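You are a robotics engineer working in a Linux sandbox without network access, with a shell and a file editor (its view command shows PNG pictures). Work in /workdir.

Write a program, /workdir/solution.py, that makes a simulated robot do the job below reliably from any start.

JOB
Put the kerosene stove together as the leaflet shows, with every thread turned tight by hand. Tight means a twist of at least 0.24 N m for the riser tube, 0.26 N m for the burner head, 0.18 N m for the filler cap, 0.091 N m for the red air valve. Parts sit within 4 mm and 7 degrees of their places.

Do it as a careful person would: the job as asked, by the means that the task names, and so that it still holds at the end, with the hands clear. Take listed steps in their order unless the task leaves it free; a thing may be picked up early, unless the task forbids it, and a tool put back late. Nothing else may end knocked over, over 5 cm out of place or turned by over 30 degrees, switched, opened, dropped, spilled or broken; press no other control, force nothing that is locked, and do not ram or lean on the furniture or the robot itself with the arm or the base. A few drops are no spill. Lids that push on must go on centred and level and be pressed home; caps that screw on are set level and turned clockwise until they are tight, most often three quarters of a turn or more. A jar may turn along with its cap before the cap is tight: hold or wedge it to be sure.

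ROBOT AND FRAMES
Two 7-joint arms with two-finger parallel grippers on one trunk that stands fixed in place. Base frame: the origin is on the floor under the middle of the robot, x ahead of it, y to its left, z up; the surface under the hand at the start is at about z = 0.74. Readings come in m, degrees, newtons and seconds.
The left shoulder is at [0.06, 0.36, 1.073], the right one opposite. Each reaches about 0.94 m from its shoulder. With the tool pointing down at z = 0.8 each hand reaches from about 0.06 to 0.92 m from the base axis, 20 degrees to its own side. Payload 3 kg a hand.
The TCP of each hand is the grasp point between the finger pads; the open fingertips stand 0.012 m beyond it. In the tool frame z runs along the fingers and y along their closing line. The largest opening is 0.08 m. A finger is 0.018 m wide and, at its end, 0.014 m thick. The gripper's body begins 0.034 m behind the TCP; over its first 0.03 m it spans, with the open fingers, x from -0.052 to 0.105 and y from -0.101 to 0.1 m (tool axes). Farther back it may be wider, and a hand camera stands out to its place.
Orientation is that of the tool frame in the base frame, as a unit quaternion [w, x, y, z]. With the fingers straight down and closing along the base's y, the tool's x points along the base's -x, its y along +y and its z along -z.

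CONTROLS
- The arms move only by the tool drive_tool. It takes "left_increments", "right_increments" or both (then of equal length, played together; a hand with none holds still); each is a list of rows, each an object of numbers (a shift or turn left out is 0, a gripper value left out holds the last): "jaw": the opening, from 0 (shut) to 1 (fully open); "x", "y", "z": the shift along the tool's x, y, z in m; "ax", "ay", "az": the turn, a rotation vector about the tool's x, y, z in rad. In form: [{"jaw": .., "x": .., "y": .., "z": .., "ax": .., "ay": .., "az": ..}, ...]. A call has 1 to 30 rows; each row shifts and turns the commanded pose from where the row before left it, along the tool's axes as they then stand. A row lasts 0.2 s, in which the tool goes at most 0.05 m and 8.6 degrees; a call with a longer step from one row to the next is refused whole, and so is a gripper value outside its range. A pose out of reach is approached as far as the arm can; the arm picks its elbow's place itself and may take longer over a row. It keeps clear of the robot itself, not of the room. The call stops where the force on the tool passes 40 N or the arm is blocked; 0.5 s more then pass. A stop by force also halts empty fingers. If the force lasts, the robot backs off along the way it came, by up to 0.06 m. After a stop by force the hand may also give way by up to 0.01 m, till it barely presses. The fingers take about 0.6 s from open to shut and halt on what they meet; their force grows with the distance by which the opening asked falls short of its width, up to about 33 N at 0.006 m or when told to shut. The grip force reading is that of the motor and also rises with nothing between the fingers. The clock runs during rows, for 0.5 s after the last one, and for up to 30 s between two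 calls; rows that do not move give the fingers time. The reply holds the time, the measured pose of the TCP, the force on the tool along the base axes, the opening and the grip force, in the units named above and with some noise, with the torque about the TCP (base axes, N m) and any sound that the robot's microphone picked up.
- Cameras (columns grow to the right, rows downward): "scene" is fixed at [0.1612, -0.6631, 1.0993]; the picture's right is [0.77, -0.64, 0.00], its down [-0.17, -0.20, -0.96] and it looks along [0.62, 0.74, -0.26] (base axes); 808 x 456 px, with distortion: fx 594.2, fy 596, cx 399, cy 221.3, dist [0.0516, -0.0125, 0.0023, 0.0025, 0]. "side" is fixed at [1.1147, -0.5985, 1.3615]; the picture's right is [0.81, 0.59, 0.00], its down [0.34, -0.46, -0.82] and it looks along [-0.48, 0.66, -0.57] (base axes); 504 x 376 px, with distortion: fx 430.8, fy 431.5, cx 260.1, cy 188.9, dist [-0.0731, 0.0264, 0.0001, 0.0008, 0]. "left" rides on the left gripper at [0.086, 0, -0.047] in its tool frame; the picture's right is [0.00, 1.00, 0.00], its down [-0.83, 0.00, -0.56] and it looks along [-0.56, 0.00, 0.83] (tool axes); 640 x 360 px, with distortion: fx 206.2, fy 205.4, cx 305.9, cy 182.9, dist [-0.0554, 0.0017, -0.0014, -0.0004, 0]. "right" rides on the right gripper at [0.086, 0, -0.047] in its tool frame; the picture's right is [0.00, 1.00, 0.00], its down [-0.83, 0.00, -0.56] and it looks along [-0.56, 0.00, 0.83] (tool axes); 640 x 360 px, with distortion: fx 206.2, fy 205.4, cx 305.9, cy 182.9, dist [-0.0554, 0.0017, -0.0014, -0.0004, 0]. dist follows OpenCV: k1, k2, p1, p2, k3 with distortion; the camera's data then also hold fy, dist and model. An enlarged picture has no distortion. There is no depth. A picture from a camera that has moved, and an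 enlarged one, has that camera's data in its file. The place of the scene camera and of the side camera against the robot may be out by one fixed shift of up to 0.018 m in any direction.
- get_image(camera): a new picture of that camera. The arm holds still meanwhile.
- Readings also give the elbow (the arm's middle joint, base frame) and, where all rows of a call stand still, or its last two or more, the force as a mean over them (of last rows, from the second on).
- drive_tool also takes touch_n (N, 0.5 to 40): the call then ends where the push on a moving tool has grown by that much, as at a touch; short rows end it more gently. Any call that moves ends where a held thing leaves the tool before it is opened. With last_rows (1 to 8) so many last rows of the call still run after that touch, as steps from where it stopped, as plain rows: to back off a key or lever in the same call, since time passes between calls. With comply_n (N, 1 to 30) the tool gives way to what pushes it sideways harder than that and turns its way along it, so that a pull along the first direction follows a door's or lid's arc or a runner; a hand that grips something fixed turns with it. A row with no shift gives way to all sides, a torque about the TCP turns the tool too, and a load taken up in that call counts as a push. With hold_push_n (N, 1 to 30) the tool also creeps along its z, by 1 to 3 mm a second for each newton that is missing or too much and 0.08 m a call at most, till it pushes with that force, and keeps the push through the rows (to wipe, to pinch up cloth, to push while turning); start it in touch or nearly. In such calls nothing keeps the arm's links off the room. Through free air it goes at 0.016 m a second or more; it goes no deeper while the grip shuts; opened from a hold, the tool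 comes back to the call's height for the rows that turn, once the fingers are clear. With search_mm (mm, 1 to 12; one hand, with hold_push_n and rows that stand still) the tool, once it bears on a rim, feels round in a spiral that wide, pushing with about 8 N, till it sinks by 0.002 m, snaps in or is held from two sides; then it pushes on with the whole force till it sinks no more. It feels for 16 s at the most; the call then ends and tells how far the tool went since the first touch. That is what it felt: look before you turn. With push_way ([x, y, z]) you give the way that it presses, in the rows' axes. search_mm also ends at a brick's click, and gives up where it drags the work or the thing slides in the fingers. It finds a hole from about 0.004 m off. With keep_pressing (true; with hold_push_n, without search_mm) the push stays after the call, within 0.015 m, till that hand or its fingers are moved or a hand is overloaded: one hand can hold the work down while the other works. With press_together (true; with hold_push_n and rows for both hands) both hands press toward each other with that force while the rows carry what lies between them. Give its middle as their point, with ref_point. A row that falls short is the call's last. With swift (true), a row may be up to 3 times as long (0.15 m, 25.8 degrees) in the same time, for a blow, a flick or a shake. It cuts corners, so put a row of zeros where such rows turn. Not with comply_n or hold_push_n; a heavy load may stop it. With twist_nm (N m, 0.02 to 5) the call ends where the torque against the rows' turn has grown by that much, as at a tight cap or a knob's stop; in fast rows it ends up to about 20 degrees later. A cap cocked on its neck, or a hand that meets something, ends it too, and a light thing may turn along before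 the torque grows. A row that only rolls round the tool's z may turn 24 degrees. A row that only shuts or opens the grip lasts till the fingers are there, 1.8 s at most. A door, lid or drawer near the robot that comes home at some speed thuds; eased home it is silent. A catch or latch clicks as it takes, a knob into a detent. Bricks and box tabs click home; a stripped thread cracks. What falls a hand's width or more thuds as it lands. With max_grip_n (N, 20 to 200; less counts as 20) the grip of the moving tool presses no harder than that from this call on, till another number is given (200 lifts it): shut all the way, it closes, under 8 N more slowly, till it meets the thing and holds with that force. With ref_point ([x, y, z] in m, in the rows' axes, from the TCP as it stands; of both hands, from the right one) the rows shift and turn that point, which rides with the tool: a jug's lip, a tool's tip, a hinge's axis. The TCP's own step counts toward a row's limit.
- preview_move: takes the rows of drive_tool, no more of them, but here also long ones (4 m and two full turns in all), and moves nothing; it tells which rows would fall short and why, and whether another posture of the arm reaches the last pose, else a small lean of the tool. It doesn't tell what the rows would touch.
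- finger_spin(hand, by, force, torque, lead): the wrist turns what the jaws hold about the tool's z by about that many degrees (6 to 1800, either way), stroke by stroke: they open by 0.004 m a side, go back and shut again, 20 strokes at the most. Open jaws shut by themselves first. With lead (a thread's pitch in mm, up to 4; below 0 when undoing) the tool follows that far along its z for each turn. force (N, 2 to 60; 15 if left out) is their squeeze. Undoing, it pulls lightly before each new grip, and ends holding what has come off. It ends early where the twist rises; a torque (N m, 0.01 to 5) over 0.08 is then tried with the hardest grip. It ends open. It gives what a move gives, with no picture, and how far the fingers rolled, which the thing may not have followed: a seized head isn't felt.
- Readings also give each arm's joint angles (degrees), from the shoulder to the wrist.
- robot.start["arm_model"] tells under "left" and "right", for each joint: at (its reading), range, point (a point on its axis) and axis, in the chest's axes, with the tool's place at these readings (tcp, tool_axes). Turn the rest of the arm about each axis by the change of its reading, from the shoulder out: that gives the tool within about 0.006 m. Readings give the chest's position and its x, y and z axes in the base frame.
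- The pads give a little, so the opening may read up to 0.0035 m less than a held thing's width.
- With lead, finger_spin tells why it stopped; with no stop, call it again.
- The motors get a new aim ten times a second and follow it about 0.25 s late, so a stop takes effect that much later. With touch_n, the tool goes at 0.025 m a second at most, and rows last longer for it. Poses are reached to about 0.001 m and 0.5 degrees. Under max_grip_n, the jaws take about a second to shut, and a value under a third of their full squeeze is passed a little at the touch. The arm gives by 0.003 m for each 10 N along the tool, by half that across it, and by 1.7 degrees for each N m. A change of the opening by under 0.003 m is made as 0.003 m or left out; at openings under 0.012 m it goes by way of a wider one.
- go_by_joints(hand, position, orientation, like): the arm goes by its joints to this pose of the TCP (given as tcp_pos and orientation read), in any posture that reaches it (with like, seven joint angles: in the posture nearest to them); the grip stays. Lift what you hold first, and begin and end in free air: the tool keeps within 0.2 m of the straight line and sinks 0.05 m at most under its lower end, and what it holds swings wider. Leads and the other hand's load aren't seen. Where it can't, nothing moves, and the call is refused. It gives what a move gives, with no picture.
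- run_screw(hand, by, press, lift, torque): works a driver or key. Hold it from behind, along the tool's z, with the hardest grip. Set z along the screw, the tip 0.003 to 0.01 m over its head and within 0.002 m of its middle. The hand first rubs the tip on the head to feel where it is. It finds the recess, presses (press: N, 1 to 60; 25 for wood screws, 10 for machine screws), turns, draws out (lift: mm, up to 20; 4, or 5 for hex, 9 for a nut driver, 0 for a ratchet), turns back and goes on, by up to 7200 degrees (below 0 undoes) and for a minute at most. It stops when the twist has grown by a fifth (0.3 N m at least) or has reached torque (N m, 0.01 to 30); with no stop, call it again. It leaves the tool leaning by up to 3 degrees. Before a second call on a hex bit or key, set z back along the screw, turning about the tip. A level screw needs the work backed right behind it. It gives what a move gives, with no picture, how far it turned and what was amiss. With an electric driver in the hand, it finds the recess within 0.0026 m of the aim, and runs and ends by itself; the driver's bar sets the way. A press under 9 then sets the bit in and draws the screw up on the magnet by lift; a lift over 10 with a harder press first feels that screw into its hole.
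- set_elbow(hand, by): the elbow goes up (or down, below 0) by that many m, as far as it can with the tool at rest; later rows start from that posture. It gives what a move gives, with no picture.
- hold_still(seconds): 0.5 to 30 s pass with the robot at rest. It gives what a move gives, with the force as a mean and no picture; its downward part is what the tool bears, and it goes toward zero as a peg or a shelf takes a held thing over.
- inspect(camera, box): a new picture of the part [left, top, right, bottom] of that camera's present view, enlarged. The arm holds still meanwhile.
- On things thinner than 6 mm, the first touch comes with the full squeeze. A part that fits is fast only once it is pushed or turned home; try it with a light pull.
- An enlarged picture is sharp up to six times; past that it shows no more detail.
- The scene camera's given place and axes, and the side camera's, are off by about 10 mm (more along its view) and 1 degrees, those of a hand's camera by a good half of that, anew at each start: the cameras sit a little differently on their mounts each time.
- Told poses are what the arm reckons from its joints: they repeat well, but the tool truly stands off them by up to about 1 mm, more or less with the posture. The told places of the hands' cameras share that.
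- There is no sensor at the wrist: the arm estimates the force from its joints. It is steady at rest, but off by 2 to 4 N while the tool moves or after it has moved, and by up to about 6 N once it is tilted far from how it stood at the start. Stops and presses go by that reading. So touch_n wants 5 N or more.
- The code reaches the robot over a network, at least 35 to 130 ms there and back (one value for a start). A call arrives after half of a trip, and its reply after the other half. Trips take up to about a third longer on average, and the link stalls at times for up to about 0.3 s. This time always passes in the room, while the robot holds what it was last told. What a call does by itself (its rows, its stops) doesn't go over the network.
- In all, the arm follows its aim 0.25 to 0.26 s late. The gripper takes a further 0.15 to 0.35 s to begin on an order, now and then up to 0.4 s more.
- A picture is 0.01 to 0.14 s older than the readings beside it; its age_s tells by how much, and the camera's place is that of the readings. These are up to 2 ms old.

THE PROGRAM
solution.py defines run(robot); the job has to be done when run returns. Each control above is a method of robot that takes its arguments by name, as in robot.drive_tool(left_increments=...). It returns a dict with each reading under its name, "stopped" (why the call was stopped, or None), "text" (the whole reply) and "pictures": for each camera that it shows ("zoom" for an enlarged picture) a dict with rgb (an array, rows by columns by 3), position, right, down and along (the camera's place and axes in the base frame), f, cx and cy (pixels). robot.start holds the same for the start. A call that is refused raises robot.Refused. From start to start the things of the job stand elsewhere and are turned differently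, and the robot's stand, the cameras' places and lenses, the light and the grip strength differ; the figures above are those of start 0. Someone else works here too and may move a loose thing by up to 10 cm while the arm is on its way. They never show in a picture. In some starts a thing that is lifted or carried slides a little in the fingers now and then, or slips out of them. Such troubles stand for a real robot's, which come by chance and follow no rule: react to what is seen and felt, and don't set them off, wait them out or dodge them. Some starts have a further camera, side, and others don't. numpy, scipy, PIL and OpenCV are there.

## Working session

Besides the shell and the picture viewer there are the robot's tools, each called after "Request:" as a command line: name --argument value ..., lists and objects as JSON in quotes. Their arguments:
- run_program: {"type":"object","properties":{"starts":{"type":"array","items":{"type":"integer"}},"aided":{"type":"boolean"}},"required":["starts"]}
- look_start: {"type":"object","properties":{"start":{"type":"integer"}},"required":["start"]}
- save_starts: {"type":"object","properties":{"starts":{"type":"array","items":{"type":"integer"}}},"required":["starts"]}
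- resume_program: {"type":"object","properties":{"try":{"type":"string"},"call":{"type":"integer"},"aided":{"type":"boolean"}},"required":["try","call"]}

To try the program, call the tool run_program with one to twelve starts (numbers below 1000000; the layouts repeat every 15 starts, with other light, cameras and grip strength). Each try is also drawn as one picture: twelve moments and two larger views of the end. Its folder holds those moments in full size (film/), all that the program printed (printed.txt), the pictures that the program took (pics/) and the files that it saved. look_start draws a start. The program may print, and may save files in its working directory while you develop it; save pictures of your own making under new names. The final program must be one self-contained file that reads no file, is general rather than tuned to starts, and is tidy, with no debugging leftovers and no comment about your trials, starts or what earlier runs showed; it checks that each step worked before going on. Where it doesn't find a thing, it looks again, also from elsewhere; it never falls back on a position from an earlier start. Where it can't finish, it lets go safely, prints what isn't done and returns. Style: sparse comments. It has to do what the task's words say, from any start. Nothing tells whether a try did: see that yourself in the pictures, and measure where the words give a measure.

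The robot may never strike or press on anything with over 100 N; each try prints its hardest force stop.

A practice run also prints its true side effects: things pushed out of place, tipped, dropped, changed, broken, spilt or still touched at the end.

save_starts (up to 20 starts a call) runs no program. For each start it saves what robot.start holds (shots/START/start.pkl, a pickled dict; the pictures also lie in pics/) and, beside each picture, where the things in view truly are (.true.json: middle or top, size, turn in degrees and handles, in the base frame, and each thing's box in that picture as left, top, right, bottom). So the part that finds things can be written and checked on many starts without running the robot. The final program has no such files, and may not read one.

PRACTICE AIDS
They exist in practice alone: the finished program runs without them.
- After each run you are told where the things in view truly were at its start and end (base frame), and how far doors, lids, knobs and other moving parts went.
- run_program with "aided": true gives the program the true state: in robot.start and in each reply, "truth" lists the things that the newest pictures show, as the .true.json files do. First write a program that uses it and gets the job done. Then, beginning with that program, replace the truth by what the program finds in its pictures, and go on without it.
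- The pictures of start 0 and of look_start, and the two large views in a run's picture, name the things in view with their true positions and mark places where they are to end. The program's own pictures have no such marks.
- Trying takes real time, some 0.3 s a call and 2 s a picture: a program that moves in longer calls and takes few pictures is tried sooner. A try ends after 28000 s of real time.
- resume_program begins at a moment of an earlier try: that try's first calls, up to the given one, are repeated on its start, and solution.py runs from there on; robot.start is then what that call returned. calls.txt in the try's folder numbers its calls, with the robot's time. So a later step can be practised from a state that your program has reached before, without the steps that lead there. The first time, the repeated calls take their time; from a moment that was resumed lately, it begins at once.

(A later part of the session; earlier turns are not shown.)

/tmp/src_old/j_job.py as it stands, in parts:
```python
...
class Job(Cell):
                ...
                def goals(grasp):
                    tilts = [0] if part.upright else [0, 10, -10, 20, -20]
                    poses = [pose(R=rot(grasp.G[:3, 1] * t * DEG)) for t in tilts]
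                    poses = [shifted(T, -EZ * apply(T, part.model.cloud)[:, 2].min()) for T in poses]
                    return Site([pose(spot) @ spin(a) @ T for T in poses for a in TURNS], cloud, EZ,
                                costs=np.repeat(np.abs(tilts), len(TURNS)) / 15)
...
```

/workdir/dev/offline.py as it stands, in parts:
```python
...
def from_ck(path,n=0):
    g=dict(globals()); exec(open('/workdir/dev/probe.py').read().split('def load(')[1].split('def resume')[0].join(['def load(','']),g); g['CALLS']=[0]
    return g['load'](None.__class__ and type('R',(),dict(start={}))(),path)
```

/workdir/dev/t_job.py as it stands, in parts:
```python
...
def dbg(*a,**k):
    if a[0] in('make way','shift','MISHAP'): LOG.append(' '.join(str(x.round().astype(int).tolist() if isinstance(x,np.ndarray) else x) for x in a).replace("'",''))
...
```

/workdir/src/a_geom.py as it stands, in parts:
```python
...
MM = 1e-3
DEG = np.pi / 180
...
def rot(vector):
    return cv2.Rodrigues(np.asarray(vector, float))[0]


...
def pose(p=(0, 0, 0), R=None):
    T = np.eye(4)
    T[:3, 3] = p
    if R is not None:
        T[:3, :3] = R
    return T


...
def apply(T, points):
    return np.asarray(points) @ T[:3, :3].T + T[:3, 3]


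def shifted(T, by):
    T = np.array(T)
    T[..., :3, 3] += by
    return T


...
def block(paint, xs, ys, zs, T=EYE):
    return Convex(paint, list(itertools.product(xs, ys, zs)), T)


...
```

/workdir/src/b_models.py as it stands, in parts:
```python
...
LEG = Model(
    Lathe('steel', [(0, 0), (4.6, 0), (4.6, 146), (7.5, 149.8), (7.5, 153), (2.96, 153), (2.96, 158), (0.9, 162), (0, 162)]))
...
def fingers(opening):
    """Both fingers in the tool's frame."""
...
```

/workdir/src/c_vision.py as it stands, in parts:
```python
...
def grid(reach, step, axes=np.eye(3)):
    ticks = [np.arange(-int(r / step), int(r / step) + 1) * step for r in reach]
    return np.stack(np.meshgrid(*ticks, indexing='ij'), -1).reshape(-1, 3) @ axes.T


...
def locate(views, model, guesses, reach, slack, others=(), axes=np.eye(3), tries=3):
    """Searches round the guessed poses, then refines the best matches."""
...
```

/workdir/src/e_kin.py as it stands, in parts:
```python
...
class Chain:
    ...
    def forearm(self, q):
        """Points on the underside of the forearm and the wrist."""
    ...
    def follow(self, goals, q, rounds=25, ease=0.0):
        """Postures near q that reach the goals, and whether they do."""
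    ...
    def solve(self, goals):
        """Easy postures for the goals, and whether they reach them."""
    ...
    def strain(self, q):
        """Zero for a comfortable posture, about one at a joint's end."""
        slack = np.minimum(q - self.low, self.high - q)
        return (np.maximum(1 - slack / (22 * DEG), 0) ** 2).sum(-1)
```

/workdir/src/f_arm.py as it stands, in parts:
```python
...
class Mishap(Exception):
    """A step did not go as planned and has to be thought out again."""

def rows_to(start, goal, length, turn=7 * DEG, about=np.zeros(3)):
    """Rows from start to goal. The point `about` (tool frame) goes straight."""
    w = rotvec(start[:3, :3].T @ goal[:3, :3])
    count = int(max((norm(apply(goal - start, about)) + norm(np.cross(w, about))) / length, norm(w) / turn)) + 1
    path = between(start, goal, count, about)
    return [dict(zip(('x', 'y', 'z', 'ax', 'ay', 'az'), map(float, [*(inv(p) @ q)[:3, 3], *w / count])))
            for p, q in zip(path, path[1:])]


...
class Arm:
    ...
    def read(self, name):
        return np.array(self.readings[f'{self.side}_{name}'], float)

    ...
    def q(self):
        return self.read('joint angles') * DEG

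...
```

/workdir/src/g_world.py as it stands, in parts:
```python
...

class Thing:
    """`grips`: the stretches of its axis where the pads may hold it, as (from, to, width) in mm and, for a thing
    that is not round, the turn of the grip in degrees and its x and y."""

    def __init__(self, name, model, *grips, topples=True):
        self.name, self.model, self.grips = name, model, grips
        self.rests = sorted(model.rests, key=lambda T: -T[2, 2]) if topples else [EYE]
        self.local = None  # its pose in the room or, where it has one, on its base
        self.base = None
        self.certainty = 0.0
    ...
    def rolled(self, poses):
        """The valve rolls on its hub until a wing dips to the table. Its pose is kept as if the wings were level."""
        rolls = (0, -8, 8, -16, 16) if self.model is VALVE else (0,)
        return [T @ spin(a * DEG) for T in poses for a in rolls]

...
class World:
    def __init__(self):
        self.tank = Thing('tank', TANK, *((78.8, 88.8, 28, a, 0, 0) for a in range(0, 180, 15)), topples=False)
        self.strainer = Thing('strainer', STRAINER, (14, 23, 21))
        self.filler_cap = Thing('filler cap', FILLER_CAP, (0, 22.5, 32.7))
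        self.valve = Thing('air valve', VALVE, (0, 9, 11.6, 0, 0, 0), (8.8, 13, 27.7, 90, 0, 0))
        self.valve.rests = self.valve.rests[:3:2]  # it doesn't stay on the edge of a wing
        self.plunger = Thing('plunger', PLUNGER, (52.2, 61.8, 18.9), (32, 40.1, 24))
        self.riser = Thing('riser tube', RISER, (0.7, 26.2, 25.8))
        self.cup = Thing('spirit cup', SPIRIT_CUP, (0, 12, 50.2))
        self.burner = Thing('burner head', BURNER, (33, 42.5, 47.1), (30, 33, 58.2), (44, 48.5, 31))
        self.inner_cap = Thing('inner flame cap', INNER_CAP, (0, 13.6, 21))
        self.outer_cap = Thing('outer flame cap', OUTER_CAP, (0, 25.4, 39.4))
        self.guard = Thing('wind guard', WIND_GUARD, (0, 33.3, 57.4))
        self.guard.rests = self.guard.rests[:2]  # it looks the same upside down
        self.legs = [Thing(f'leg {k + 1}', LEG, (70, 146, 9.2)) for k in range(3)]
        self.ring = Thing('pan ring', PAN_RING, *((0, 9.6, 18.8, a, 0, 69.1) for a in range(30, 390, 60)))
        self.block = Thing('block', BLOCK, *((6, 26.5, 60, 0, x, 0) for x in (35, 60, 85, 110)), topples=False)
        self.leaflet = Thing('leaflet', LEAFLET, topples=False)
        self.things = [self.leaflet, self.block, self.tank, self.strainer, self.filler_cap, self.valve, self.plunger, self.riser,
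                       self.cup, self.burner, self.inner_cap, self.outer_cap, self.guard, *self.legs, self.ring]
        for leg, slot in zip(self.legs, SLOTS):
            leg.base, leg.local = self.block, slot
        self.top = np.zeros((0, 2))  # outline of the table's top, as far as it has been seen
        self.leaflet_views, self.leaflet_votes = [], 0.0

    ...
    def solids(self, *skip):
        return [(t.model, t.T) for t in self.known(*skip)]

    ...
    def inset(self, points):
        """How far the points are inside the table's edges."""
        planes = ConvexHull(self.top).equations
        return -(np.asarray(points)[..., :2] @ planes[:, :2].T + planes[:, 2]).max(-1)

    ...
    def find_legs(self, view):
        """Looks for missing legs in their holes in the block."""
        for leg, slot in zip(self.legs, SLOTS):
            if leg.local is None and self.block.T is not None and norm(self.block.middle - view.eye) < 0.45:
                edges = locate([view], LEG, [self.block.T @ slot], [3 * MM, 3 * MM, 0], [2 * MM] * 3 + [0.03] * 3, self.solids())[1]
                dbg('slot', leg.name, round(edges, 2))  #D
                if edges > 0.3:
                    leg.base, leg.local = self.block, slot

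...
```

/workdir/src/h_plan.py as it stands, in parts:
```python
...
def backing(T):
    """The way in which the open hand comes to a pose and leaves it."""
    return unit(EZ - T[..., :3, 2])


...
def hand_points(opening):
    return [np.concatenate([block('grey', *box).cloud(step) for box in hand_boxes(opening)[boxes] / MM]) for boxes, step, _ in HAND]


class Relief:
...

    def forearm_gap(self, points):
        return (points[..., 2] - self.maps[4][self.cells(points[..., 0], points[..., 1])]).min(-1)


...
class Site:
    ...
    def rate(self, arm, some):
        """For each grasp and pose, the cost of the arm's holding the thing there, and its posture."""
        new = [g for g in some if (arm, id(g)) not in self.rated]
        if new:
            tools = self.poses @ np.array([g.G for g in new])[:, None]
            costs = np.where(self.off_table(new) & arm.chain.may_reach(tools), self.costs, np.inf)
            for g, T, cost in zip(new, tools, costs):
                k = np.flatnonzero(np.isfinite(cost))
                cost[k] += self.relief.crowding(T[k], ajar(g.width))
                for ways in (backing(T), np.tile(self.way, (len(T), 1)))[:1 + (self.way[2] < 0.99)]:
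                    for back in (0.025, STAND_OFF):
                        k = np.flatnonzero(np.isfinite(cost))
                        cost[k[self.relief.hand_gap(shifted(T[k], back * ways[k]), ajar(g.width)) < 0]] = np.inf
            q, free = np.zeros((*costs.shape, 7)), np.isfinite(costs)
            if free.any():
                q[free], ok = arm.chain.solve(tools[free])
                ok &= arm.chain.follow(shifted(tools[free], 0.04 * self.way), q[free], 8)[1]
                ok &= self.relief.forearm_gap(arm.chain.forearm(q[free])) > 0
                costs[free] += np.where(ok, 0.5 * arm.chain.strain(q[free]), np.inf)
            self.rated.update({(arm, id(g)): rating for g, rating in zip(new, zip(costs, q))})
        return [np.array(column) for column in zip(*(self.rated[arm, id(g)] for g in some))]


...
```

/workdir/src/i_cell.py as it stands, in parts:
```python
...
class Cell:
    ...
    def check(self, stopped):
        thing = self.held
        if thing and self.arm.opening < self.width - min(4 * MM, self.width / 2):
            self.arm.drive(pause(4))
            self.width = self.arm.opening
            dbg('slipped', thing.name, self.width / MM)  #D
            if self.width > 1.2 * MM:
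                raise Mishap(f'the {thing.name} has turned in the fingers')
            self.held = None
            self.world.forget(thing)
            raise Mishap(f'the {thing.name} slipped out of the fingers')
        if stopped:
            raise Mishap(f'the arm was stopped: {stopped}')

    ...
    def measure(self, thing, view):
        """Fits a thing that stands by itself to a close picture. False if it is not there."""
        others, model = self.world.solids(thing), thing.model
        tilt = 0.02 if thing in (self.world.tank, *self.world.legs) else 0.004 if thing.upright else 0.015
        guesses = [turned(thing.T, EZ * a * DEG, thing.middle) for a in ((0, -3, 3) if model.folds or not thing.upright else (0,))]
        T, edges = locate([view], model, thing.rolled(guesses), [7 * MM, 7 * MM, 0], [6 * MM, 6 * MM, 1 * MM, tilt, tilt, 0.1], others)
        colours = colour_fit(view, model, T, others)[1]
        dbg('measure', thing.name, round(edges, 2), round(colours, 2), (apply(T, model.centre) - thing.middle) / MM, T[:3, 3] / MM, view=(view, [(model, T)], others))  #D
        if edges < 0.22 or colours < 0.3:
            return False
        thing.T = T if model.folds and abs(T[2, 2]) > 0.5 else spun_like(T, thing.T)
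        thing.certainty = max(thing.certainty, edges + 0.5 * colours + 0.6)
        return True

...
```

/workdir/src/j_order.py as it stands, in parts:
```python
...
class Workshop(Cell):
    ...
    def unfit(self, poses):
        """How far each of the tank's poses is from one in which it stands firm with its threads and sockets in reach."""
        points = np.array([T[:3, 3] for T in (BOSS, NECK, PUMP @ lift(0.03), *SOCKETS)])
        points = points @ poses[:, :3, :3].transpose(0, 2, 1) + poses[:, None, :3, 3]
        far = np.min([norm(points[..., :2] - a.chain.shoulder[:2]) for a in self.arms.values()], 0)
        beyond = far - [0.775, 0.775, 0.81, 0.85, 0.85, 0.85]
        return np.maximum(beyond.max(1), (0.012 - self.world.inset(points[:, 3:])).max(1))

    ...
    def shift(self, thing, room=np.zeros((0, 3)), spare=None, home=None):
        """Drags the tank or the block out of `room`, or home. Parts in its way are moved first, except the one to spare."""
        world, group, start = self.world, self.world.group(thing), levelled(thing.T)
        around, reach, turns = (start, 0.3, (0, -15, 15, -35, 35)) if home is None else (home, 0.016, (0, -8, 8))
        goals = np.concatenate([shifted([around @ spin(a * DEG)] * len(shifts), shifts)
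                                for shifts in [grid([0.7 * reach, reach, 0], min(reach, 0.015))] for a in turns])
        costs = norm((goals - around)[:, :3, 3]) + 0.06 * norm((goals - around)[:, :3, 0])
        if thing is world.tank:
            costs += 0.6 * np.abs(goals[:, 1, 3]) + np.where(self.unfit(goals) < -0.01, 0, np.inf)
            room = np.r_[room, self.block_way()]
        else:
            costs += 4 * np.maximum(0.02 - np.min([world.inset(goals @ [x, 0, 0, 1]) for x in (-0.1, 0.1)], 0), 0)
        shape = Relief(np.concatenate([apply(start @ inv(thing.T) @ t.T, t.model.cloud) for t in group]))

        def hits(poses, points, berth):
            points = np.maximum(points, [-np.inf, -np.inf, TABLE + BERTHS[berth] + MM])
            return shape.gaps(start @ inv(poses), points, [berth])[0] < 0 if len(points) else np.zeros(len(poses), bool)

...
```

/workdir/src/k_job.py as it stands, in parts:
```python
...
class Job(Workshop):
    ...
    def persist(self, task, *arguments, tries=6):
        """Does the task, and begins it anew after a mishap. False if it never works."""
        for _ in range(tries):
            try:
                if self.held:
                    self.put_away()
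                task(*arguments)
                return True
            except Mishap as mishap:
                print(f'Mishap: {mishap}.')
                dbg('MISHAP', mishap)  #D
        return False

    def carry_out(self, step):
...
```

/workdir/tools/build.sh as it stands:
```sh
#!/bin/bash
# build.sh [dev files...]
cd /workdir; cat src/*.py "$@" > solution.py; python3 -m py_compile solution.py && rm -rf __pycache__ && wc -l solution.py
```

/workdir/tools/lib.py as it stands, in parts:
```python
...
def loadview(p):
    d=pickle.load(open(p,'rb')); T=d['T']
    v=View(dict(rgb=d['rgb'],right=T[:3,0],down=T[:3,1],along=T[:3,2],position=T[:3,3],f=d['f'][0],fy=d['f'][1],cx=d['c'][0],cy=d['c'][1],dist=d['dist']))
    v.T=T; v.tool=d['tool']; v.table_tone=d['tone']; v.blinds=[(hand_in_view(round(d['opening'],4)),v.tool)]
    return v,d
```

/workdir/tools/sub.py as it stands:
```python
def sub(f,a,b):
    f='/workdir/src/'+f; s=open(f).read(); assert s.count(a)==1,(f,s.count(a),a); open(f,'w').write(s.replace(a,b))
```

```bash
cd /workdir && cat src/e_kin.py; grep -E "twist|fitted burner" runs/028_start55/log.txt | sed -n '/fitted burner/,$p' | cut -c1-110 | head -30
```

```text
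# ---------------------------------------------------------------- the arm's kinematics

DOWN = np.diag([-1.0, 1.0, -1.0])
EASY_POSTURE = np.array([0, 35, 0, 90, 0, 60, -45]) * DEG
POSTURE_WEIGHT = np.array([0.0, 0.0, 1.0, 0.0, 0.5, 0.0, 0.0])

# balls that fill the forearm: from the wrist toward the elbow, along the wrist's axis, toward the hand, and their radius
FOREARM = np.array([(0, -10, 0, 44), (0, 35, 0, 44), (0, 85, 0, 44), (0, 0, 44, 44), (55, 88, 0, 38), (110, 78, 0, 38),
                    (165, 50, 0, 46), (215, 10, 0, 54), (270, 0, 0, 56), (330, 0, 0, 62)]) * MM
UNDERSIDE = np.array([np.sin(a) * bearing(b) - np.cos(a) * EZ for a, n in ((0, 1), (0.7, 7), (1.4, 11))
                      for b in np.arange(n) * 2 * np.pi / n])


def aimed(yaw, pitch=0.0):
    """Tool axes, fingers down. The camera faces `yaw`; a positive pitch leans the fingers that way."""
    return rot(EZ * yaw) @ DOWN @ rot(-EY * pitch)


class Chain:
    """The joints of one arm. All methods take many postures at once."""

    def __init__(self, told, chest):
        self.zero = np.array(told['at']) * DEG
        self.points = apply(chest, told['point'])
        self.axes = unit(told['axis']) @ chest[:3, :3].T
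        self.tool = chest @ pose(told['tcp'], Rotation.from_matrix(np.array(told['tool_axes']).T).as_matrix())
        self.low, self.high = np.array(told['range']).T * DEG + np.array([[4 * DEG], [-4 * DEG]])
        self.low[[3, 5]] = np.maximum(self.low[[3, 5]], [29 * DEG, 12 * DEG])  # stay off the stretched elbow and wrist
        self.shoulder = self.points[1]

    def may_reach(self, goals):
        """A quick test by the length of the arm."""
        wrist = apply(inv(self.tool), self.points[4])
        shoulder = np.einsum('...ji,...j->...i', goals[..., :3, :3], self.shoulder - goals[..., :3, 3])
        span = np.hypot(norm(shoulder[..., :2]) - norm(wrist[:2]), shoulder[..., 2] - wrist[2])
        return span < norm(self.points[[1, 4]] - self.points[3]).sum()

    def forward(self, q):
        """Tool poses, and the points and axes of the joints."""
        R, p = np.tile(np.eye(3), (len(q), 1, 1)), np.zeros((len(q), 3))
        points, axes = [], []
        for k, (point, axis) in enumerate(zip(self.points, self.axes)):
            points.append(p + R @ point)
            axes.append(R @ axis)
            K, a = np.cross(np.eye(3), axis), (q[:, k] - self.zero[k])[:, None, None]
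            R = R @ (np.eye(3) + np.sin(a) * K + (1 - np.cos(a)) * (K @ K))
            p = points[-1] - R @ point
        T = np.tile(EYE, (len(q), 1, 1))
        T[:, :3, :3], T[:, :3, 3] = R, p
        return T @ self.tool, np.stack(points, 1), np.stack(axes, 1)

    def forearm(self, q):
        """Points on the underside of the forearm and the wrist."""
        _, points, axes = self.forward(q)
        inward = -np.sign(self.shoulder[1])  # the arms are mirror images
        frame = np.stack([axes[:, 4], inward * axes[:, 5], np.cross(axes[:, 5], axes[:, 6])], 1)
        frame[:, ::2] *= np.sign(((points[:, 3::3] - points[:, 5:6]) * frame[:, ::2]).sum(2, keepdims=True))
        centres = points[:, 5:6] + FOREARM[:, :3] @ frame
        return (centres[:, :, None] + FOREARM[:, 3, None, None] * UNDERSIDE).reshape(len(q), -1, 3)

    def follow(self, goals, q, rounds=25, ease=0.0):
        """Postures near q that reach the goals, and whether they do."""
        q = np.array(q)
        for k in range(rounds + 1):
            T, points, axes = self.forward(q)
            miss = np.c_[goals[:, :3, 3] - T[:, :3, 3], 0.3 * rotvec(goals[:, :3, :3] @ T[:, :3, :3].transpose(0, 2, 1))]
            if k == rounds or (not ease and np.abs(miss).max() < 0.05 * MM):
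                return q, norm(miss) < 0.7 * MM
            J = np.concatenate([np.cross(axes, T[:, None, :3, 3] - points), 0.3 * axes], 2)
            miss *= np.minimum(1, 0.1 / np.maximum(norm(miss), 1e-9))[:, None]
            crowded = np.maximum(self.low + 0.3 - q, 0) - np.maximum(q - self.high + 0.3, 0)
            wish = (POSTURE_WEIGHT * (EASY_POSTURE - q) + 6 * crowded) * ease * (k < rounds - 8)
            free = np.ones_like(q)
            for _ in range(2):
                Jf = J * free[..., None]
                rest = miss - np.einsum('nji,nj->ni', Jf, wish)
                push = np.linalg.solve(Jf.transpose(0, 2, 1) @ Jf + 1e-4 * np.eye(6), rest[..., None])
                step = (Jf @ push)[..., 0] + wish * free
                free = free * ~(((q <= self.low) & (step < 0)) | ((q >= self.high) & (step > 0)))
            q = np.clip(q + step * np.minimum(1, 0.35 / np.maximum(np.abs(step).max(1), 1e-9))[:, None], self.low, self.high)

    def solve(self, goals):
        """Easy postures for the goals, and whether they reach them."""
        goals = np.asarray(goals)
        q = np.tile(EASY_POSTURE, (len(goals), 1))
        wrist = goals[:, :3, 3] - 0.2 * goals[:, :3, 2] - self.shoulder
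        ahead = self.forward(q[:1])[0][0, :3, 3] - self.shoulder
        q[:, 0] += np.sign(self.axes[0, 2]) * wrap(heading(wrist.T) - heading(ahead))
        T, _, axes = self.forward(q)
        twist = Rotation.from_matrix(T[:, :3, :3].transpose(0, 2, 1) @ goals[:, :3, :3]).as_quat()
        q[:, 6] += wrap(2 * np.arctan2(twist[:, 2], twist[:, 3])) * np.sign(axes[0, 6] @ T[0, :3, 2])
        return self.follow(goals, np.clip(q, self.low, self.high), 32, 0.15)

    def strain(self, q):
        """Zero for a comfortable posture, about one at a joint's end."""
        slack = np.minimum(q - self.low, self.high - q)
        return (np.maximum(1 - slack / (22 * DEG), 0) ** 2).sum(-1)
#672 987s/1481 fitted burner head 0.48 0.81 [0.08 0.43 4.01] 0.3 [v83]
#678 1002s/1511 twist 180 -0.7 [0.6 0.3 4.8] 0.11 46.3 None 
#684 1007s/1520 fitted burner head 0.56 0.75 [0.07 0.32 3.37] 0.4 [v85]
#690 1022s/1545 twist 180 -0.4 [-1.8 1.3 7.4] 0.06 46.3 None 
#696 1027s/1554 fitted burner head 0.55 0.77 [-0.05 0.35 2.81] 0.5 [v87]
#702 1043s/1585 twist 180 -0.5 [-2.1 1.3 6.2] -0.06 46.3 None 
#708 1048s/1594 fitted burner head 0.55 0.79 [-0.06 0.3 2.13] 0.5 [v89]
#711 1062s/1626 twist 180 -0.5 [-3.1 1.6 6.1] 0.11 46.3 None 
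#717 1067s/1635 fitted burner head 0.53 0.77 [-0.03 0.33 1.48] 0.5 [v91]
#722 1083s/1668 twist 180 -0.5 [-4.3 2.6 5.6] 0.07 46.3 None 
#728 1088s/1677 fitted burner head 0.55 0.78 [-0.04 0.33 0.99] 0.5 [v93]
#731 1100s/1703 twist 176 -0.6 [-1. 2.3 -1.4] -0.16 46.3 stopped in row 30 (left hand): the torque grew by the
#734 1104s/1711 twist 1 0.0 [-0.3 0.9 -0.8] -0.14 46.3 stopped in row 3 (left hand): the torque grew by the am
#737 1108s/1720 twist 1 0.0 [0.3 1.7 -0.9] -0.15 46.3 stopped in row 3 (left hand): the torque grew by the amo
#740 1112s/1727 twist 1 0.0 [0.1 1.9 -0.3] -0.07 46.3 stopped in row 3 (left hand): the torque grew by the amo
#741 1114s/1732 twist 9 0.0 [-3.2 0. 5.4] 0.6 46.3 None 
#747 1119s/1742 fitted burner head 0.55 0.77 [-0.05 0.4 0.32] 0.4 [v95]
```

```bash
cd /workdir && cat > /tmp/t.py <<'E'
exec(open('/workdir/dev/offline.py').read())
v,D=loadview('runs/028_start64/v/15.pkl')
job=from_ck('runs/028_start64/ck/53.pkl'); arm=job.arms['left']
T=v.tool; print(T)
others=[(globals()[n],P) for n,P in D['others'] if n]
for back in (0,0.014,0.028,0.042,0.07):
    G=shifted(T,-backing(T)*back); q,ok=arm.chain.solve([G])
    F=arm.chain.forearm(q)[0]; H=apply(G,np.concatenate(hand_points(0.059)))
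    print(back,ok,q[0]/DEG)
    print('   ',[(n,round(cKDTree(apply(P,globals()[n].cloud)).query(F)[0].min()*1e3),round(cKDTree(apply(P,globals()[n].cloud)).query(H)[0].min()*1e3)) for n,P in D['others'] if n in('TANK','LEG','LEAFLET','BLOCK')], F[:,2].min())
print(arm.chain.low/DEG,arm.chain.high/DEG)
E
python3 /tmp/t.py
```

```text
[[ 0.62 -0.26  0.74  0.85]
 [-0.17 -0.97 -0.2   0.01]
 [ 0.77 -0.01 -0.64  0.85]
 [ 0.    0.    0.    1.  ]]
0 [ True] [   8.65   67.95   18.94   60.11  -83.31   12.   -110.2 ]
    [('LEAFLET', 313, 149), ('BLOCK', 252, 87), ('TANK', 19, 92), ('LEG', 206, 27), ('LEG', 238, 61), ('LEG', 274, 104)] 0.8567528321799026
0.014 [ True] [   9.3    71.16   18.92   56.36  -81.38   12.   -112.69]
    [('LEAFLET', 301, 137), ('BLOCK', 239, 77), ('TANK', 10, 86), ('LEG', 198, 24), ('LEG', 231, 61), ('LEG', 267, 103)] 0.8423537363748207
0.028 [ True] [  10.14   74.62   18.79   52.17  -78.57   12.   -115.92]
    [('LEAFLET', 290, 125), ('BLOCK', 226, 67), ('TANK', 13, 80), ('LEG', 191, 19), ('LEG', 224, 59), ('LEG', 261, 103)] 0.8276836962333755
0.042 [ True] [  11.31   78.45   18.36   47.3   -74.36   12.   -120.23]
    [('LEAFLET', 279, 113), ('BLOCK', 214, 58), ('TANK', 8, 74), ('LEG', 184, 15), ('LEG', 218, 57), ('LEG', 256, 102)] 0.8127865152516109
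0.07 [ True] [  17.09   88.78   11.69   32.63  -50.96   12.   -137.57]
    [('LEAFLET', 264, 89), ('BLOCK', 182, 31), ('TANK', 24, 66), ('LEG', 173, 10), ('LEG', 208, 55), ('LEG', 245, 100)] 0.7837460081740115
[-160.  -95. -160.   29. -160.   12. -205.] [160.  95. 160. 170. 160. 175. 115.]
```

```bash
cd /workdir && grep -B5 -A3 "MISHAP" runs/025_start49/log.txt | grep -v twist | cut -c1-175
```

```text
#409 663s/1045 measure riser tube 0.57 0.69 [-0.28 0.75 1.12] [644.89 -119.15 753.81] [v48]
#411 667s/1048 at grasp [0.48 -1.17 -0.56] [-0.2 0.3 -0.1] 
#413 669s/1050 gripped 25.2 25.8 35.0 [-0.6 -1.1 0.1] 
#415 671s/1053 STOP drive_tool stopped in row 1 (right hand): the held thing left the tool; the commanded pose is now the measured one 
#415 671s/1053 slipped riser tube 0.0 
#415 671s/1053 MISHAP the riser tube slipped out of the fingers 
#422 680s/1062 blob [634.53 -147.76] 317 ('riser tube', 1.54, ([640.47, -149.34, 751.96]), 89) 
#422 680s/1064 take riser tube right 2.97 pitch -60 [5.77 0. 31.3 ] lean 29 60 goal [690. -255. 740.] 0 
#428 693s/1075 measure riser tube 0.55 0.63 [1.05 -0.43 2.1 ] [623.68 -139.46 753.88] [v49]
#432 699s/1080 at grasp [0.12 0.14 -0.52] [0.1 -0.3 0.2] 
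#433 700s/1081 gripped 24.5 25.8 35.1 [-0.5 0.1 -0.3] 
#436 706s/1089 STOP go_by_joints stopped (right hand): the held thing left the tool; the commanded pose is now the measured one 
#437 707s/1090 slipped riser tube 0.0 
#437 707s/1090 MISHAP the riser tube slipped out of the fingers 
#444 715s/1098 blob [703.36 -147.61] 271 ('riser tube', 1.57, ([707.37, -144.8 , 751.46]), 90) 
#444 715s/1102 take riser tube right 3.75 pitch 80 [-6.15 0. 19.76] lean 10 10 goal [610.1 -335.33 752.9 ] 90 
#450 725s/1111 measure riser tube 0.58 0.9 [-0.62 0.4 2.31] [686.98 -150.16 753.62] [v50]
--
#600 942s/1501 CHECKPOINT carry_out spirit cup 
#600 942s/1501 take spirit cup right 0.86 pitch 0 [0. 0. 17.2] lean 0 0 goal [668.07 106.2 855.51] 0 
#606 947s/1507 measure spirit cup 0.53 0.81 [-1.11 2.4 2.87] [725.77 -359.74 740.12] [v72]
#608 951s/1510 at grasp [0.15 0.36 -0.28] [0.4 0.3 0.6] 
#609 953s/1512 gripped 0.0 50.2 27.4 [0.5 0.3 0.6] 
#612 957s/1515 MISHAP the grip on the spirit cup failed 
#612 957s/1515 take spirit cup right 0.88 pitch -10 [0.56 0. 15.65] lean 10 10 goal [668.07 106.2 855.51] 0 
#617 962s/1520 gone spirit cup [v73]
#618 962s/1522 blob [634.91 -367.54] 7398 ('spirit cup', 1.85, ([633.84, -367.57, 746.65]), 1) 
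#618 962s/1522 MISHAP something on the table has moved 
#618 962s/1522 take spirit cup right 0.81 pitch -10 [0.56 0. 15.65] lean 9 10 goal [668.07 106.2 855.51] 0 
#624 969s/1528 measure spirit cup 0.56 0.88 [0.73 0.61 -0.69] [634.57 -366.9 739.96] [v74]
#626 973s/1531 at grasp [0.16 -0.37 0.22] [0.6 0.4 0.7] 
--
#881 1398s/2526 fitted burner head 0.56 0.73 [-0.31 0.63 2.08] 0.5 [v112]
#892 1418s/2575 tank 0.5 [0.3 0.05 0. ] [-0.03 0. 0.04] [668.45 106.22 740.25] [v113]
#893 1418s/2580 fitted burner head 0.55 0.73 [-0.34 0.62 1.91] 0.5 [v114]
#903 1442s/2647 MISHAP the burner head does not come tight 
#910 1450s/2656 tank 0.46 [-0.23 0.32 -0.17] [0.03 0.18 0.32] [668.22 106.54 740.08] [v115]
#911 1450s/2657 fitted burner head 0.52 0.83 [-0.29 0.1 1.67] 0.4 [v116]
#911 1450s/2657 CHECKPOINT tighten burner head 
--
#1044 1660s/3186 fitted inner flame cap 0.69 0.61 [-0.23 0.11 0.12] 0.3 [v136]
#1044 1660s/3186 CHECKPOINT carry_out outer flame cap 
#1044 1660s/3186 take outer flame cap left 0.47 pitch -10 [0.56 0. 20.05] lean 10 10 goal [667.92 106.43 902.52] 0 
#1057 1680s/3203 measure outer flame cap 0.58 0.77 [-0.97 0.92 0.26] [841.65 197.63 740.18] [v137]
#1059 1684s/3208 at grasp [3.8 1.73 6.61] [-0.4 0.2 0. ] 
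#1060 1686s/3211 MISHAP the fingers met something beside the outer flame cap 
#1060 1686s/3211 take outer flame cap left 0.47 pitch 10 [-0.56 0. 20.05] lean 10 10 goal [667.92 106.43 902.52] 0 
#1068 1695s/3220 measure outer flame cap 0.67 0.81 [0.09 0.3 -0.87] [841.74 197.93 739.31] [v138]
#1071 1700s/3224 at grasp [0.21 0.66 -0.19] [1. 0.4 0.9] 
--
#1254 1973s/3671 measure pan ring 0.64 0.61 [-0.28 0.29 0.02] [859.76 461.26 739.44] [v160]
#1257 1978s/3675 at grasp [0.42 -0.28 0.43] [0.8 0.9 1.1] 
#1261 1983s/3679 gripped 18.4 18.8 35.1 [1. 1.5 0.8] 
#1264 1990s/3689 STOP go_by_joints stopped (left hand): the held thing left the tool; the commanded pose is now the measured one 
#1265 1991s/3693 slipped pan ring 0.0 
#1265 1991s/3693 MISHAP the pan ring slipped out of the fingers 
#1272 1999s/3707 blob [786.66 212.87] 1614 ('pan ring', 1.92, ([794.67, 209.58, 746.24]), 0) 
#1272 1999s/3707 take pan ring left 1.18 pitch 0 [69.1 -0. 16.3] lean 0 0 goal [668.34 107.11 941.65] 0 
#1278 2009s/3715 measure pan ring 0.68 0.71 [-0.38 1.64 1.05] [794.28 211.21 739.99] [v161]
#1284 2018s/3724 at grasp [1.07 -1.19 3.46] [-0.3 1.3 0.5] 
#1285 2019s/3727 MISHAP the fingers met something beside the pan ring 
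#1285 2019s/3727 take pan ring left 0.89 pitch 0 [69.1 -0. 14.8] lean 0 0 goal [668.34 107.11 941.65] 0 
#1293 2030s/3738 measure pan ring 0.7 0.66 [-0.34 -0.34 -0.28] [793.93 210.87 739.71] [v162]
#1295 2034s/3744 at grasp [1.2 -0.21 1.59] [1.3 0.6 1.1] 
```

```bash
cd /workdir && sed -n 1,36p src/b_models.py; sed -n '/^class Model/,$p' src/a_geom.py
```

```text
# ---------------------------------------------------------------- the stove and the hand (mm)

TABLE = 0.74
SOCKETS = [pose(bearing(a * DEG) * 88.2 * MM) @ lift(75.6 * MM) for a in (30, 150, 270)]
NECK = pose(bearing(210 * DEG) * 54.2 * MM) @ lift(100.7 * MM)
PUMP = spin(330 * DEG) @ pose([83.4 * MM, 0, 111.1 * MM], rot(EY * 40 * DEG))
BOSS = lift(88.8 * MM)


def mouth(outer, inner, depth):
    return [(outer, -0.6), (outer - 0.6, 0), (inner, 0), (inner, -depth), (0, -depth)]


def capped(radius, height, bevel):
    return [(radius, height - bevel), (radius - bevel, height)]


TANK = Model(
    Lathe('brass', [(0, 14), (75, 14), (77.7, 14.7), (79.3, 16.4), (79.9, 19), (79.9, 58.2), (79.2, 60.9), (77.4, 63.2),
                    (74.9, 64.9), (68, 69), (60, 72.8), (45, 76.6), (30, 79.6), (13, 81.3), (0, 81.5)]),
    Lathe('brass', [(0, -10), (14, -10), (14, 0), (4.55, 0), *capped(4.55, 10.9, 0.9), (0, 10.9)], BOSS),
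    Lathe('brass', [(0, -35), (11.45, -35), *mouth(11.45, 7.66, 22)], NECK),
    Lathe('brass', [(0, -60), (10.4, -60), *mouth(10.4, 7.25, 38)], PUMP),
    *(Lathe('brass', [(0, -75.6), (9.6, -75.6), (9.6, -71.6), (8.45, -66.6), *mouth(8.45, 4.72, 28)], T) for T in SOCKETS),
    folds=1)
STRAINER = Model(
    Lathe('black', [(0, 0), (7.05, 0), (7.05, 14), (0, 14)]),
    Lathe('grey', [(0, 14), (10.5, 14), (10.5, 23), (7.5, 23), (7.5, 22.9), (0, 22.9)]))
FILLER_CAP = Model(
    Lathe('brass', [(12, 0), (16.35, 0), *capped(16.35, 24, 1.5), (2.35, 24), *capped(2.35, 32, 0.7), (0, 32), (0, 20), (12, 20)]))
VALVE = Model(
    Lathe('red', [(2.8, 0), (5.8, 0), (5.8, 9), (2.8, 9)]),
    *(Convex('red', [(x, y, z) for y in (-1.75, 1.75) for x, z in ((4, 0.4), (13.8, 8.8), (13.9, 13), (9.1, 15.7), (4, 6.6))],
             spin(a)) for a in (0, np.pi)),
class Model:
    """A rigid thing. Its origin is the middle of its foot and its z is its axis. `folds` is 0 for a round thing."""

    def __init__(self, *solids, folds=0):
        self.solids, self.folds = solids, folds
        self.corners = np.concatenate([s.corners for s in solids])
        self.low, self.high = self.corners.min(0), self.corners.max(0)
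        self.centre = (self.low + self.high) / 2 * ([1, 1, 1] if folds == 1 else EZ)
        self.radius = norm(self.corners - self.centre).max()

    def edges(self, eye, step):
        return map(np.concatenate, zip(*(s.edges(eye, step) for s in self.solids)))

    def hit(self, origins, rays):
        """For each ray the distance to the model and the number of the solid that it meets."""
        origins = np.broadcast_to(origins, rays.shape)
        distance, which = np.full(len(rays), np.inf), np.full(len(rays), -1)
        some = np.flatnonzero(norm(np.cross(self.centre - origins, rays)) < 1.1 * self.radius)
        for k, solid in enumerate(self.solids if len(some) else ()):
            near = some[norm(np.cross(solid.centre - origins[some], rays[some])) < solid.radius]
            if len(near):
                t = solid.hit(origins[near], rays[near])
                closer = t < distance[near]
                distance[near[closer]], which[near[closer]] = t[closer], k
        return distance, which

    def cloud(self):
        step = float(np.clip(self.radius / 20, 2.5 * MM, 9 * MM))
        return thin(np.concatenate([s.cloud(step) for s in self.solids]), 0.7 * step)

    def tipping(self):
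        """The tilt at which it topples from its foot."""
        return np.arctan2(norm(self.corners[self.corners[:, 2] < 0.1 * MM, :2]).max(), self.cloud[:, 2].mean())

    def rests(self):
        """The poses in which it can lie on a level top, upright first."""
        out = [EYE]
        for side in [EYE, spin(np.pi / 2)][:1 + (self.folds == 2)]:
            hull, weight = ConvexHull(apply(side, self.corners)[:, 1:]), self.cloud.mean(0)[1:]
            for ends, (ny, nz, offset) in zip(hull.points[hull.simplices], hull.equations):
                along = (ends - weight) @ [nz, -ny]
                if ny < 1e-6 and nz > -0.9 and np.ptp(along) > 0.3 * self.radius and along.min() < 2 * MM and along.max() > -2 * MM:
                    out.append(pose(-offset * EZ, rot(EX * np.arccos(np.clip(-nz, -1, 1)))) @ side)
        return out
```

View /workdir/runs/028_start51/film.png

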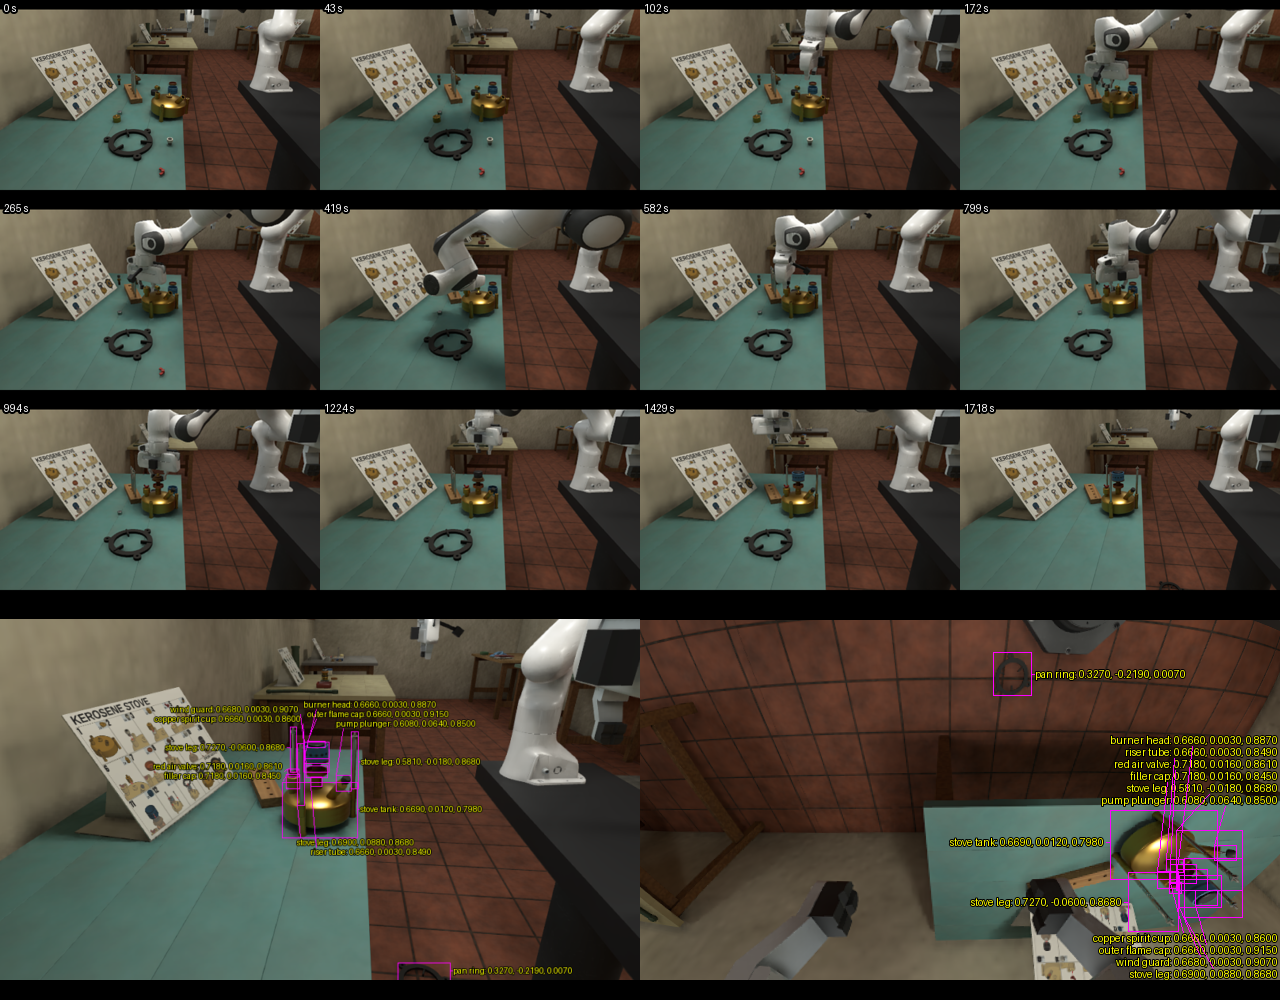

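```bash
cd /workdir && python3 - <<'E'
exec(open('tools/sub.py').read())
sub('g_world.py','''class Thing:
    """`grips`''','''def leaning(T):
    """The poses that a leg may have with its foot in a hole of the block."""
    return [pose(T[:3, 3], rot(w)) for w in grid([7.6 * DEG, 7.6 * DEG, 0], 1.5 * DEG)]


class Thing:
    """`grips`''')
sub('g_world.py','''                edges = locate([view], LEG, [self.block.T @ slot], [3 * MM, 3 * MM, 0], [2 * MM] * 3 + [0.03] * 3, self.solids())[1]
''','''                T, edges = locate([view], LEG, leaning(self.block.T @ slot), [2 * MM, 2 * MM, 0], [2 * MM] * 3 + [0.03] * 3, self.solids())
''')
sub('g_world.py','''                    leg.base, leg.local = self.block, slot

    def blobs''','''                    leg.base, leg.T = self.block, T

    def blobs''')
sub('i_cell.py','''        T, edges = locate([view], model, thing.rolled(guesses), [7 * MM''','''        guesses = leaning(thing.T) if thing.base is self.world.block else thing.rolled(guesses)
        T, edges = locate([view], model, guesses, [7 * MM''')
sub('f_arm.py','''def rows_to(''','''class Slip(Mishap):
    """The held thing has got away from the fingers."""


def rows_to(''')
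sub('i_cell.py','''raise Mishap(f'the {thing.name} has turned in the fingers')''','''raise Slip(f'the {thing.name} has turned in the fingers')''')
sub('i_cell.py','''raise Mishap(f'the {thing.name} slipped out of the fingers')''','''raise Slip(f'the {thing.name} slipped out of the fingers')''')
sub('k_job.py','''        for _ in range(tries):
            try:
                if self.held:''','''        while tries > 0:
            try:
                if self.held:''')
sub('k_job.py','''                dbg('MISHAP', mishap)  #D
''','''                dbg('MISHAP', mishap)  #D
                tries -= 0.25 if isinstance(mishap, Slip) else 1
''')
sub('h_plan.py','''    def forearm_gap(self, points):
        return (points[..., 2] - self.maps[4][''','''    def forearm_gap(self, points, berth=4):
        return (points[..., 2] - self.maps[berth][''')
sub('h_plan.py','''                ok &= arm.chain.follow(shifted(tools[free], 0.04 * self.way), q[free], 8)[1]
                ok &= self.relief.forearm_gap(arm.chain.forearm(q[free])) > 0
                costs[free] += np.where(ok, 0.5 * arm.chain.strain(q[free]), np.inf)
''','''                q_off, off = arm.chain.follow(shifted(tools[free], 0.04 * self.way), q[free], 8)
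                forearm = np.concatenate([arm.chain.forearm(q[free]), arm.chain.forearm(q_off)], 1)
                ok &= off & (self.relief.forearm_gap(forearm) > 0)
                close = self.relief.forearm_gap(forearm, 5) < 0
                costs[free] += np.where(ok, 0.5 * arm.chain.strain(q[free]) + 0.6 * close, np.inf)
''')
sub('j_order.py','''            costs += 0.6 * np.abs(goals[:, 1, 3]) + np.where(self.unfit(goals) < -0.01, 0, np.inf)
''','''            costs += 0.6 * np.abs(goals[:, 1, 3]) + 1.5 * np.maximum(0.15 - world.inset(goals[:, :3, 3]), 0)
            costs[self.unfit(goals) > -0.01] = np.inf
''')
E
sed -i 's/^TRIES=4/TRIES=5/' dev/probe.py; TMO=570 tools/par.sh dev/t_job.py $(seq 0 14) | cut -c1-420
```

```text
0 OK 28 relay riser tube r8.6 to [ 0.65 -0.53] tilt 90; (air valve 2.0/-90); make way plunger [block]; shift block [822, -273] [807, -378] 0 []; shift block [807, -378] [822, -273] 0 []; (riser tube 1.7/50); (spirit cup 2.0/-20); (outer flame cap 1.6/0)
2 OK 20 relay air valve l4.3 to [0.77 0.28] tilt 90; (air valve 1.8/-90); relay riser tube l3.7 to [0.63 0.26] tilt 10
4 OK 30 make way burner head [tank]; shift tank [670, 106] [670, 121] -15 []; relay burner head l3.9 to [0.78 0.32] tilt 0; relay air valve l5.4 to [0.7  0.46] tilt 90; (air valve 1.8/-90); relay riser tube r3.2 to [ 0.69 -0.26] tilt 10
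6 OK 24 shift tank [617, 32] [692, 32] 0 []; relay inner flame cap l2.7 to [0.78 0.42] tilt 0; (air valve 2.1/-80); (riser tube 1.9/60)
8 OK 19 shift tank [800, 68] [740, 83] 35 []; (air valve 1.9/-80); relay riser tube l4.3 to [0.64 0.38] tilt 90; (riser tube 1.9/40); (burner head 3.2/40)
10 OK 21 (air valve 2.1/-90); relay plunger r1.5 to [ 0.64 -0.1 ] tilt 0; relay riser tube l4.4 to [ 0.65 -0.11] tilt 90; make way inner flame cap [block]; shift block [820, -195] [760, -300] 0 []; (inner flame cap 2.1/-30); shift block [760, -300] [820, -195] 0 []
12 OK 45 make way burner head [block]; shift block [819, -393] [849, -243] -35 []; relay burner head r2.8 to [0.72 0.08] tilt 0; shift block [849, -243] [819, -393] 35 []; make way inner flame cap [plunger]; relay plunger r1.1 to [ 0.7  -0.48] tilt 0; relay inner flame cap r2.8 to [0.62 0.14] tilt 0; relay air valve l4.5 to [0.78 0.37] tilt 90; (air valve 2.1/-80); (riser tube 1.9/-70); (riser tube stroke 135)
14 OK 13 (air valve 2.7/-80); relay riser tube r3.4 to [ 0.72 -0.35] tilt 90; (burner head 1.7/-40)
1 OK 50 relay filler cap l2.1 to [0.63 0.2 ] tilt 0; make way spirit cup [tank]; shift tank [674, -19] [659, 101] 0 [strainer, filler cap]; relay strainer l1.2 to [0.63 0.28] tilt 0; relay filler cap l0.7 to [0.68 0.42] tilt 0; relay spirit cup r1.8 to [ 0.63 -0.14] tilt 0; make way air valve [tank]; shift tank [659, 101] [704, -19] 0 []; relay air valve l3.7 to [0.68 0.18] tilt 90; (air valve 1.8/-90); (riser tube 2
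3 OK 23 shift tank [814, 177] [784, 177] -35 []; (air valve 3.3/90); (plunger 1.8/-30); relay riser tube r3.2 to [ 0.62 -0.2 ] tilt 90; make way burner head [block]; shift block [820, -195] [700, -300] 15 []; (burner head 1.8/-40); shift block [700, -300] [820, -195] -15 []
5 OK 24 relay filler cap l2.2 to [0.76 0.18] tilt 0; relay outer flame cap r2.8 to [0.63 0.18] tilt 0; (air valve 2.2/-90); (riser tube 2.2/-60); (inner flame cap 1.9/0)
7 OK 27 make way riser tube [tank]; shift tank [750, 183] [780, 153] 35 []; relay riser tube r3.1 to [ 0.63 -0.09] tilt 10; make way burner head [block]; shift block [820, -95] [820, -20] -35 []; relay burner head r3.6 to [ 0.78 -0.33] tilt 0; shift block [820, -20] [820, -95] 35 []; (air valve 1.9/-90); (spirit cup 1.5/-30)
9 OK 19 relay burner head l4.2 to [ 0.64 -0.1 ] tilt 0; relay air valve l5.3 to [0.69 0.38] tilt 90; (air valve 1.8/-90); (plunger 1.6/-50); (riser tube 1.8/-70)
11 OK 14 (air valve 2.0/-90); (riser tube 2.0/40); make way inner flame cap [block]; shift block [830, -359] [815, -404] 35 []; shift block [815, -404] [830, -359] -35 []; make way outer flame cap [block]; shift block [830, -359] [815, -479] 15 []; shift block [815, -479] [830, -359] -15 []
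13 OK 18 shift tank [729, 22] [729, 7] -15 []; relay plunger r2.6 to [ 0.66 -0.42] tilt 0; (air valve 1.9/-80); (riser tube 1.9/-70); (inner flame cap 1.7/-30); make way outer flame cap [block]; shift block [820, -295] [790, -445] 0 []; (outer flame cap 1.5/-40); shift block [790, -445] [820, -295] 0 []
```

```bash
cd /workdir && tools/build.sh dev/rec.py dev/probe.py
```

```text
2218 solution.py
```

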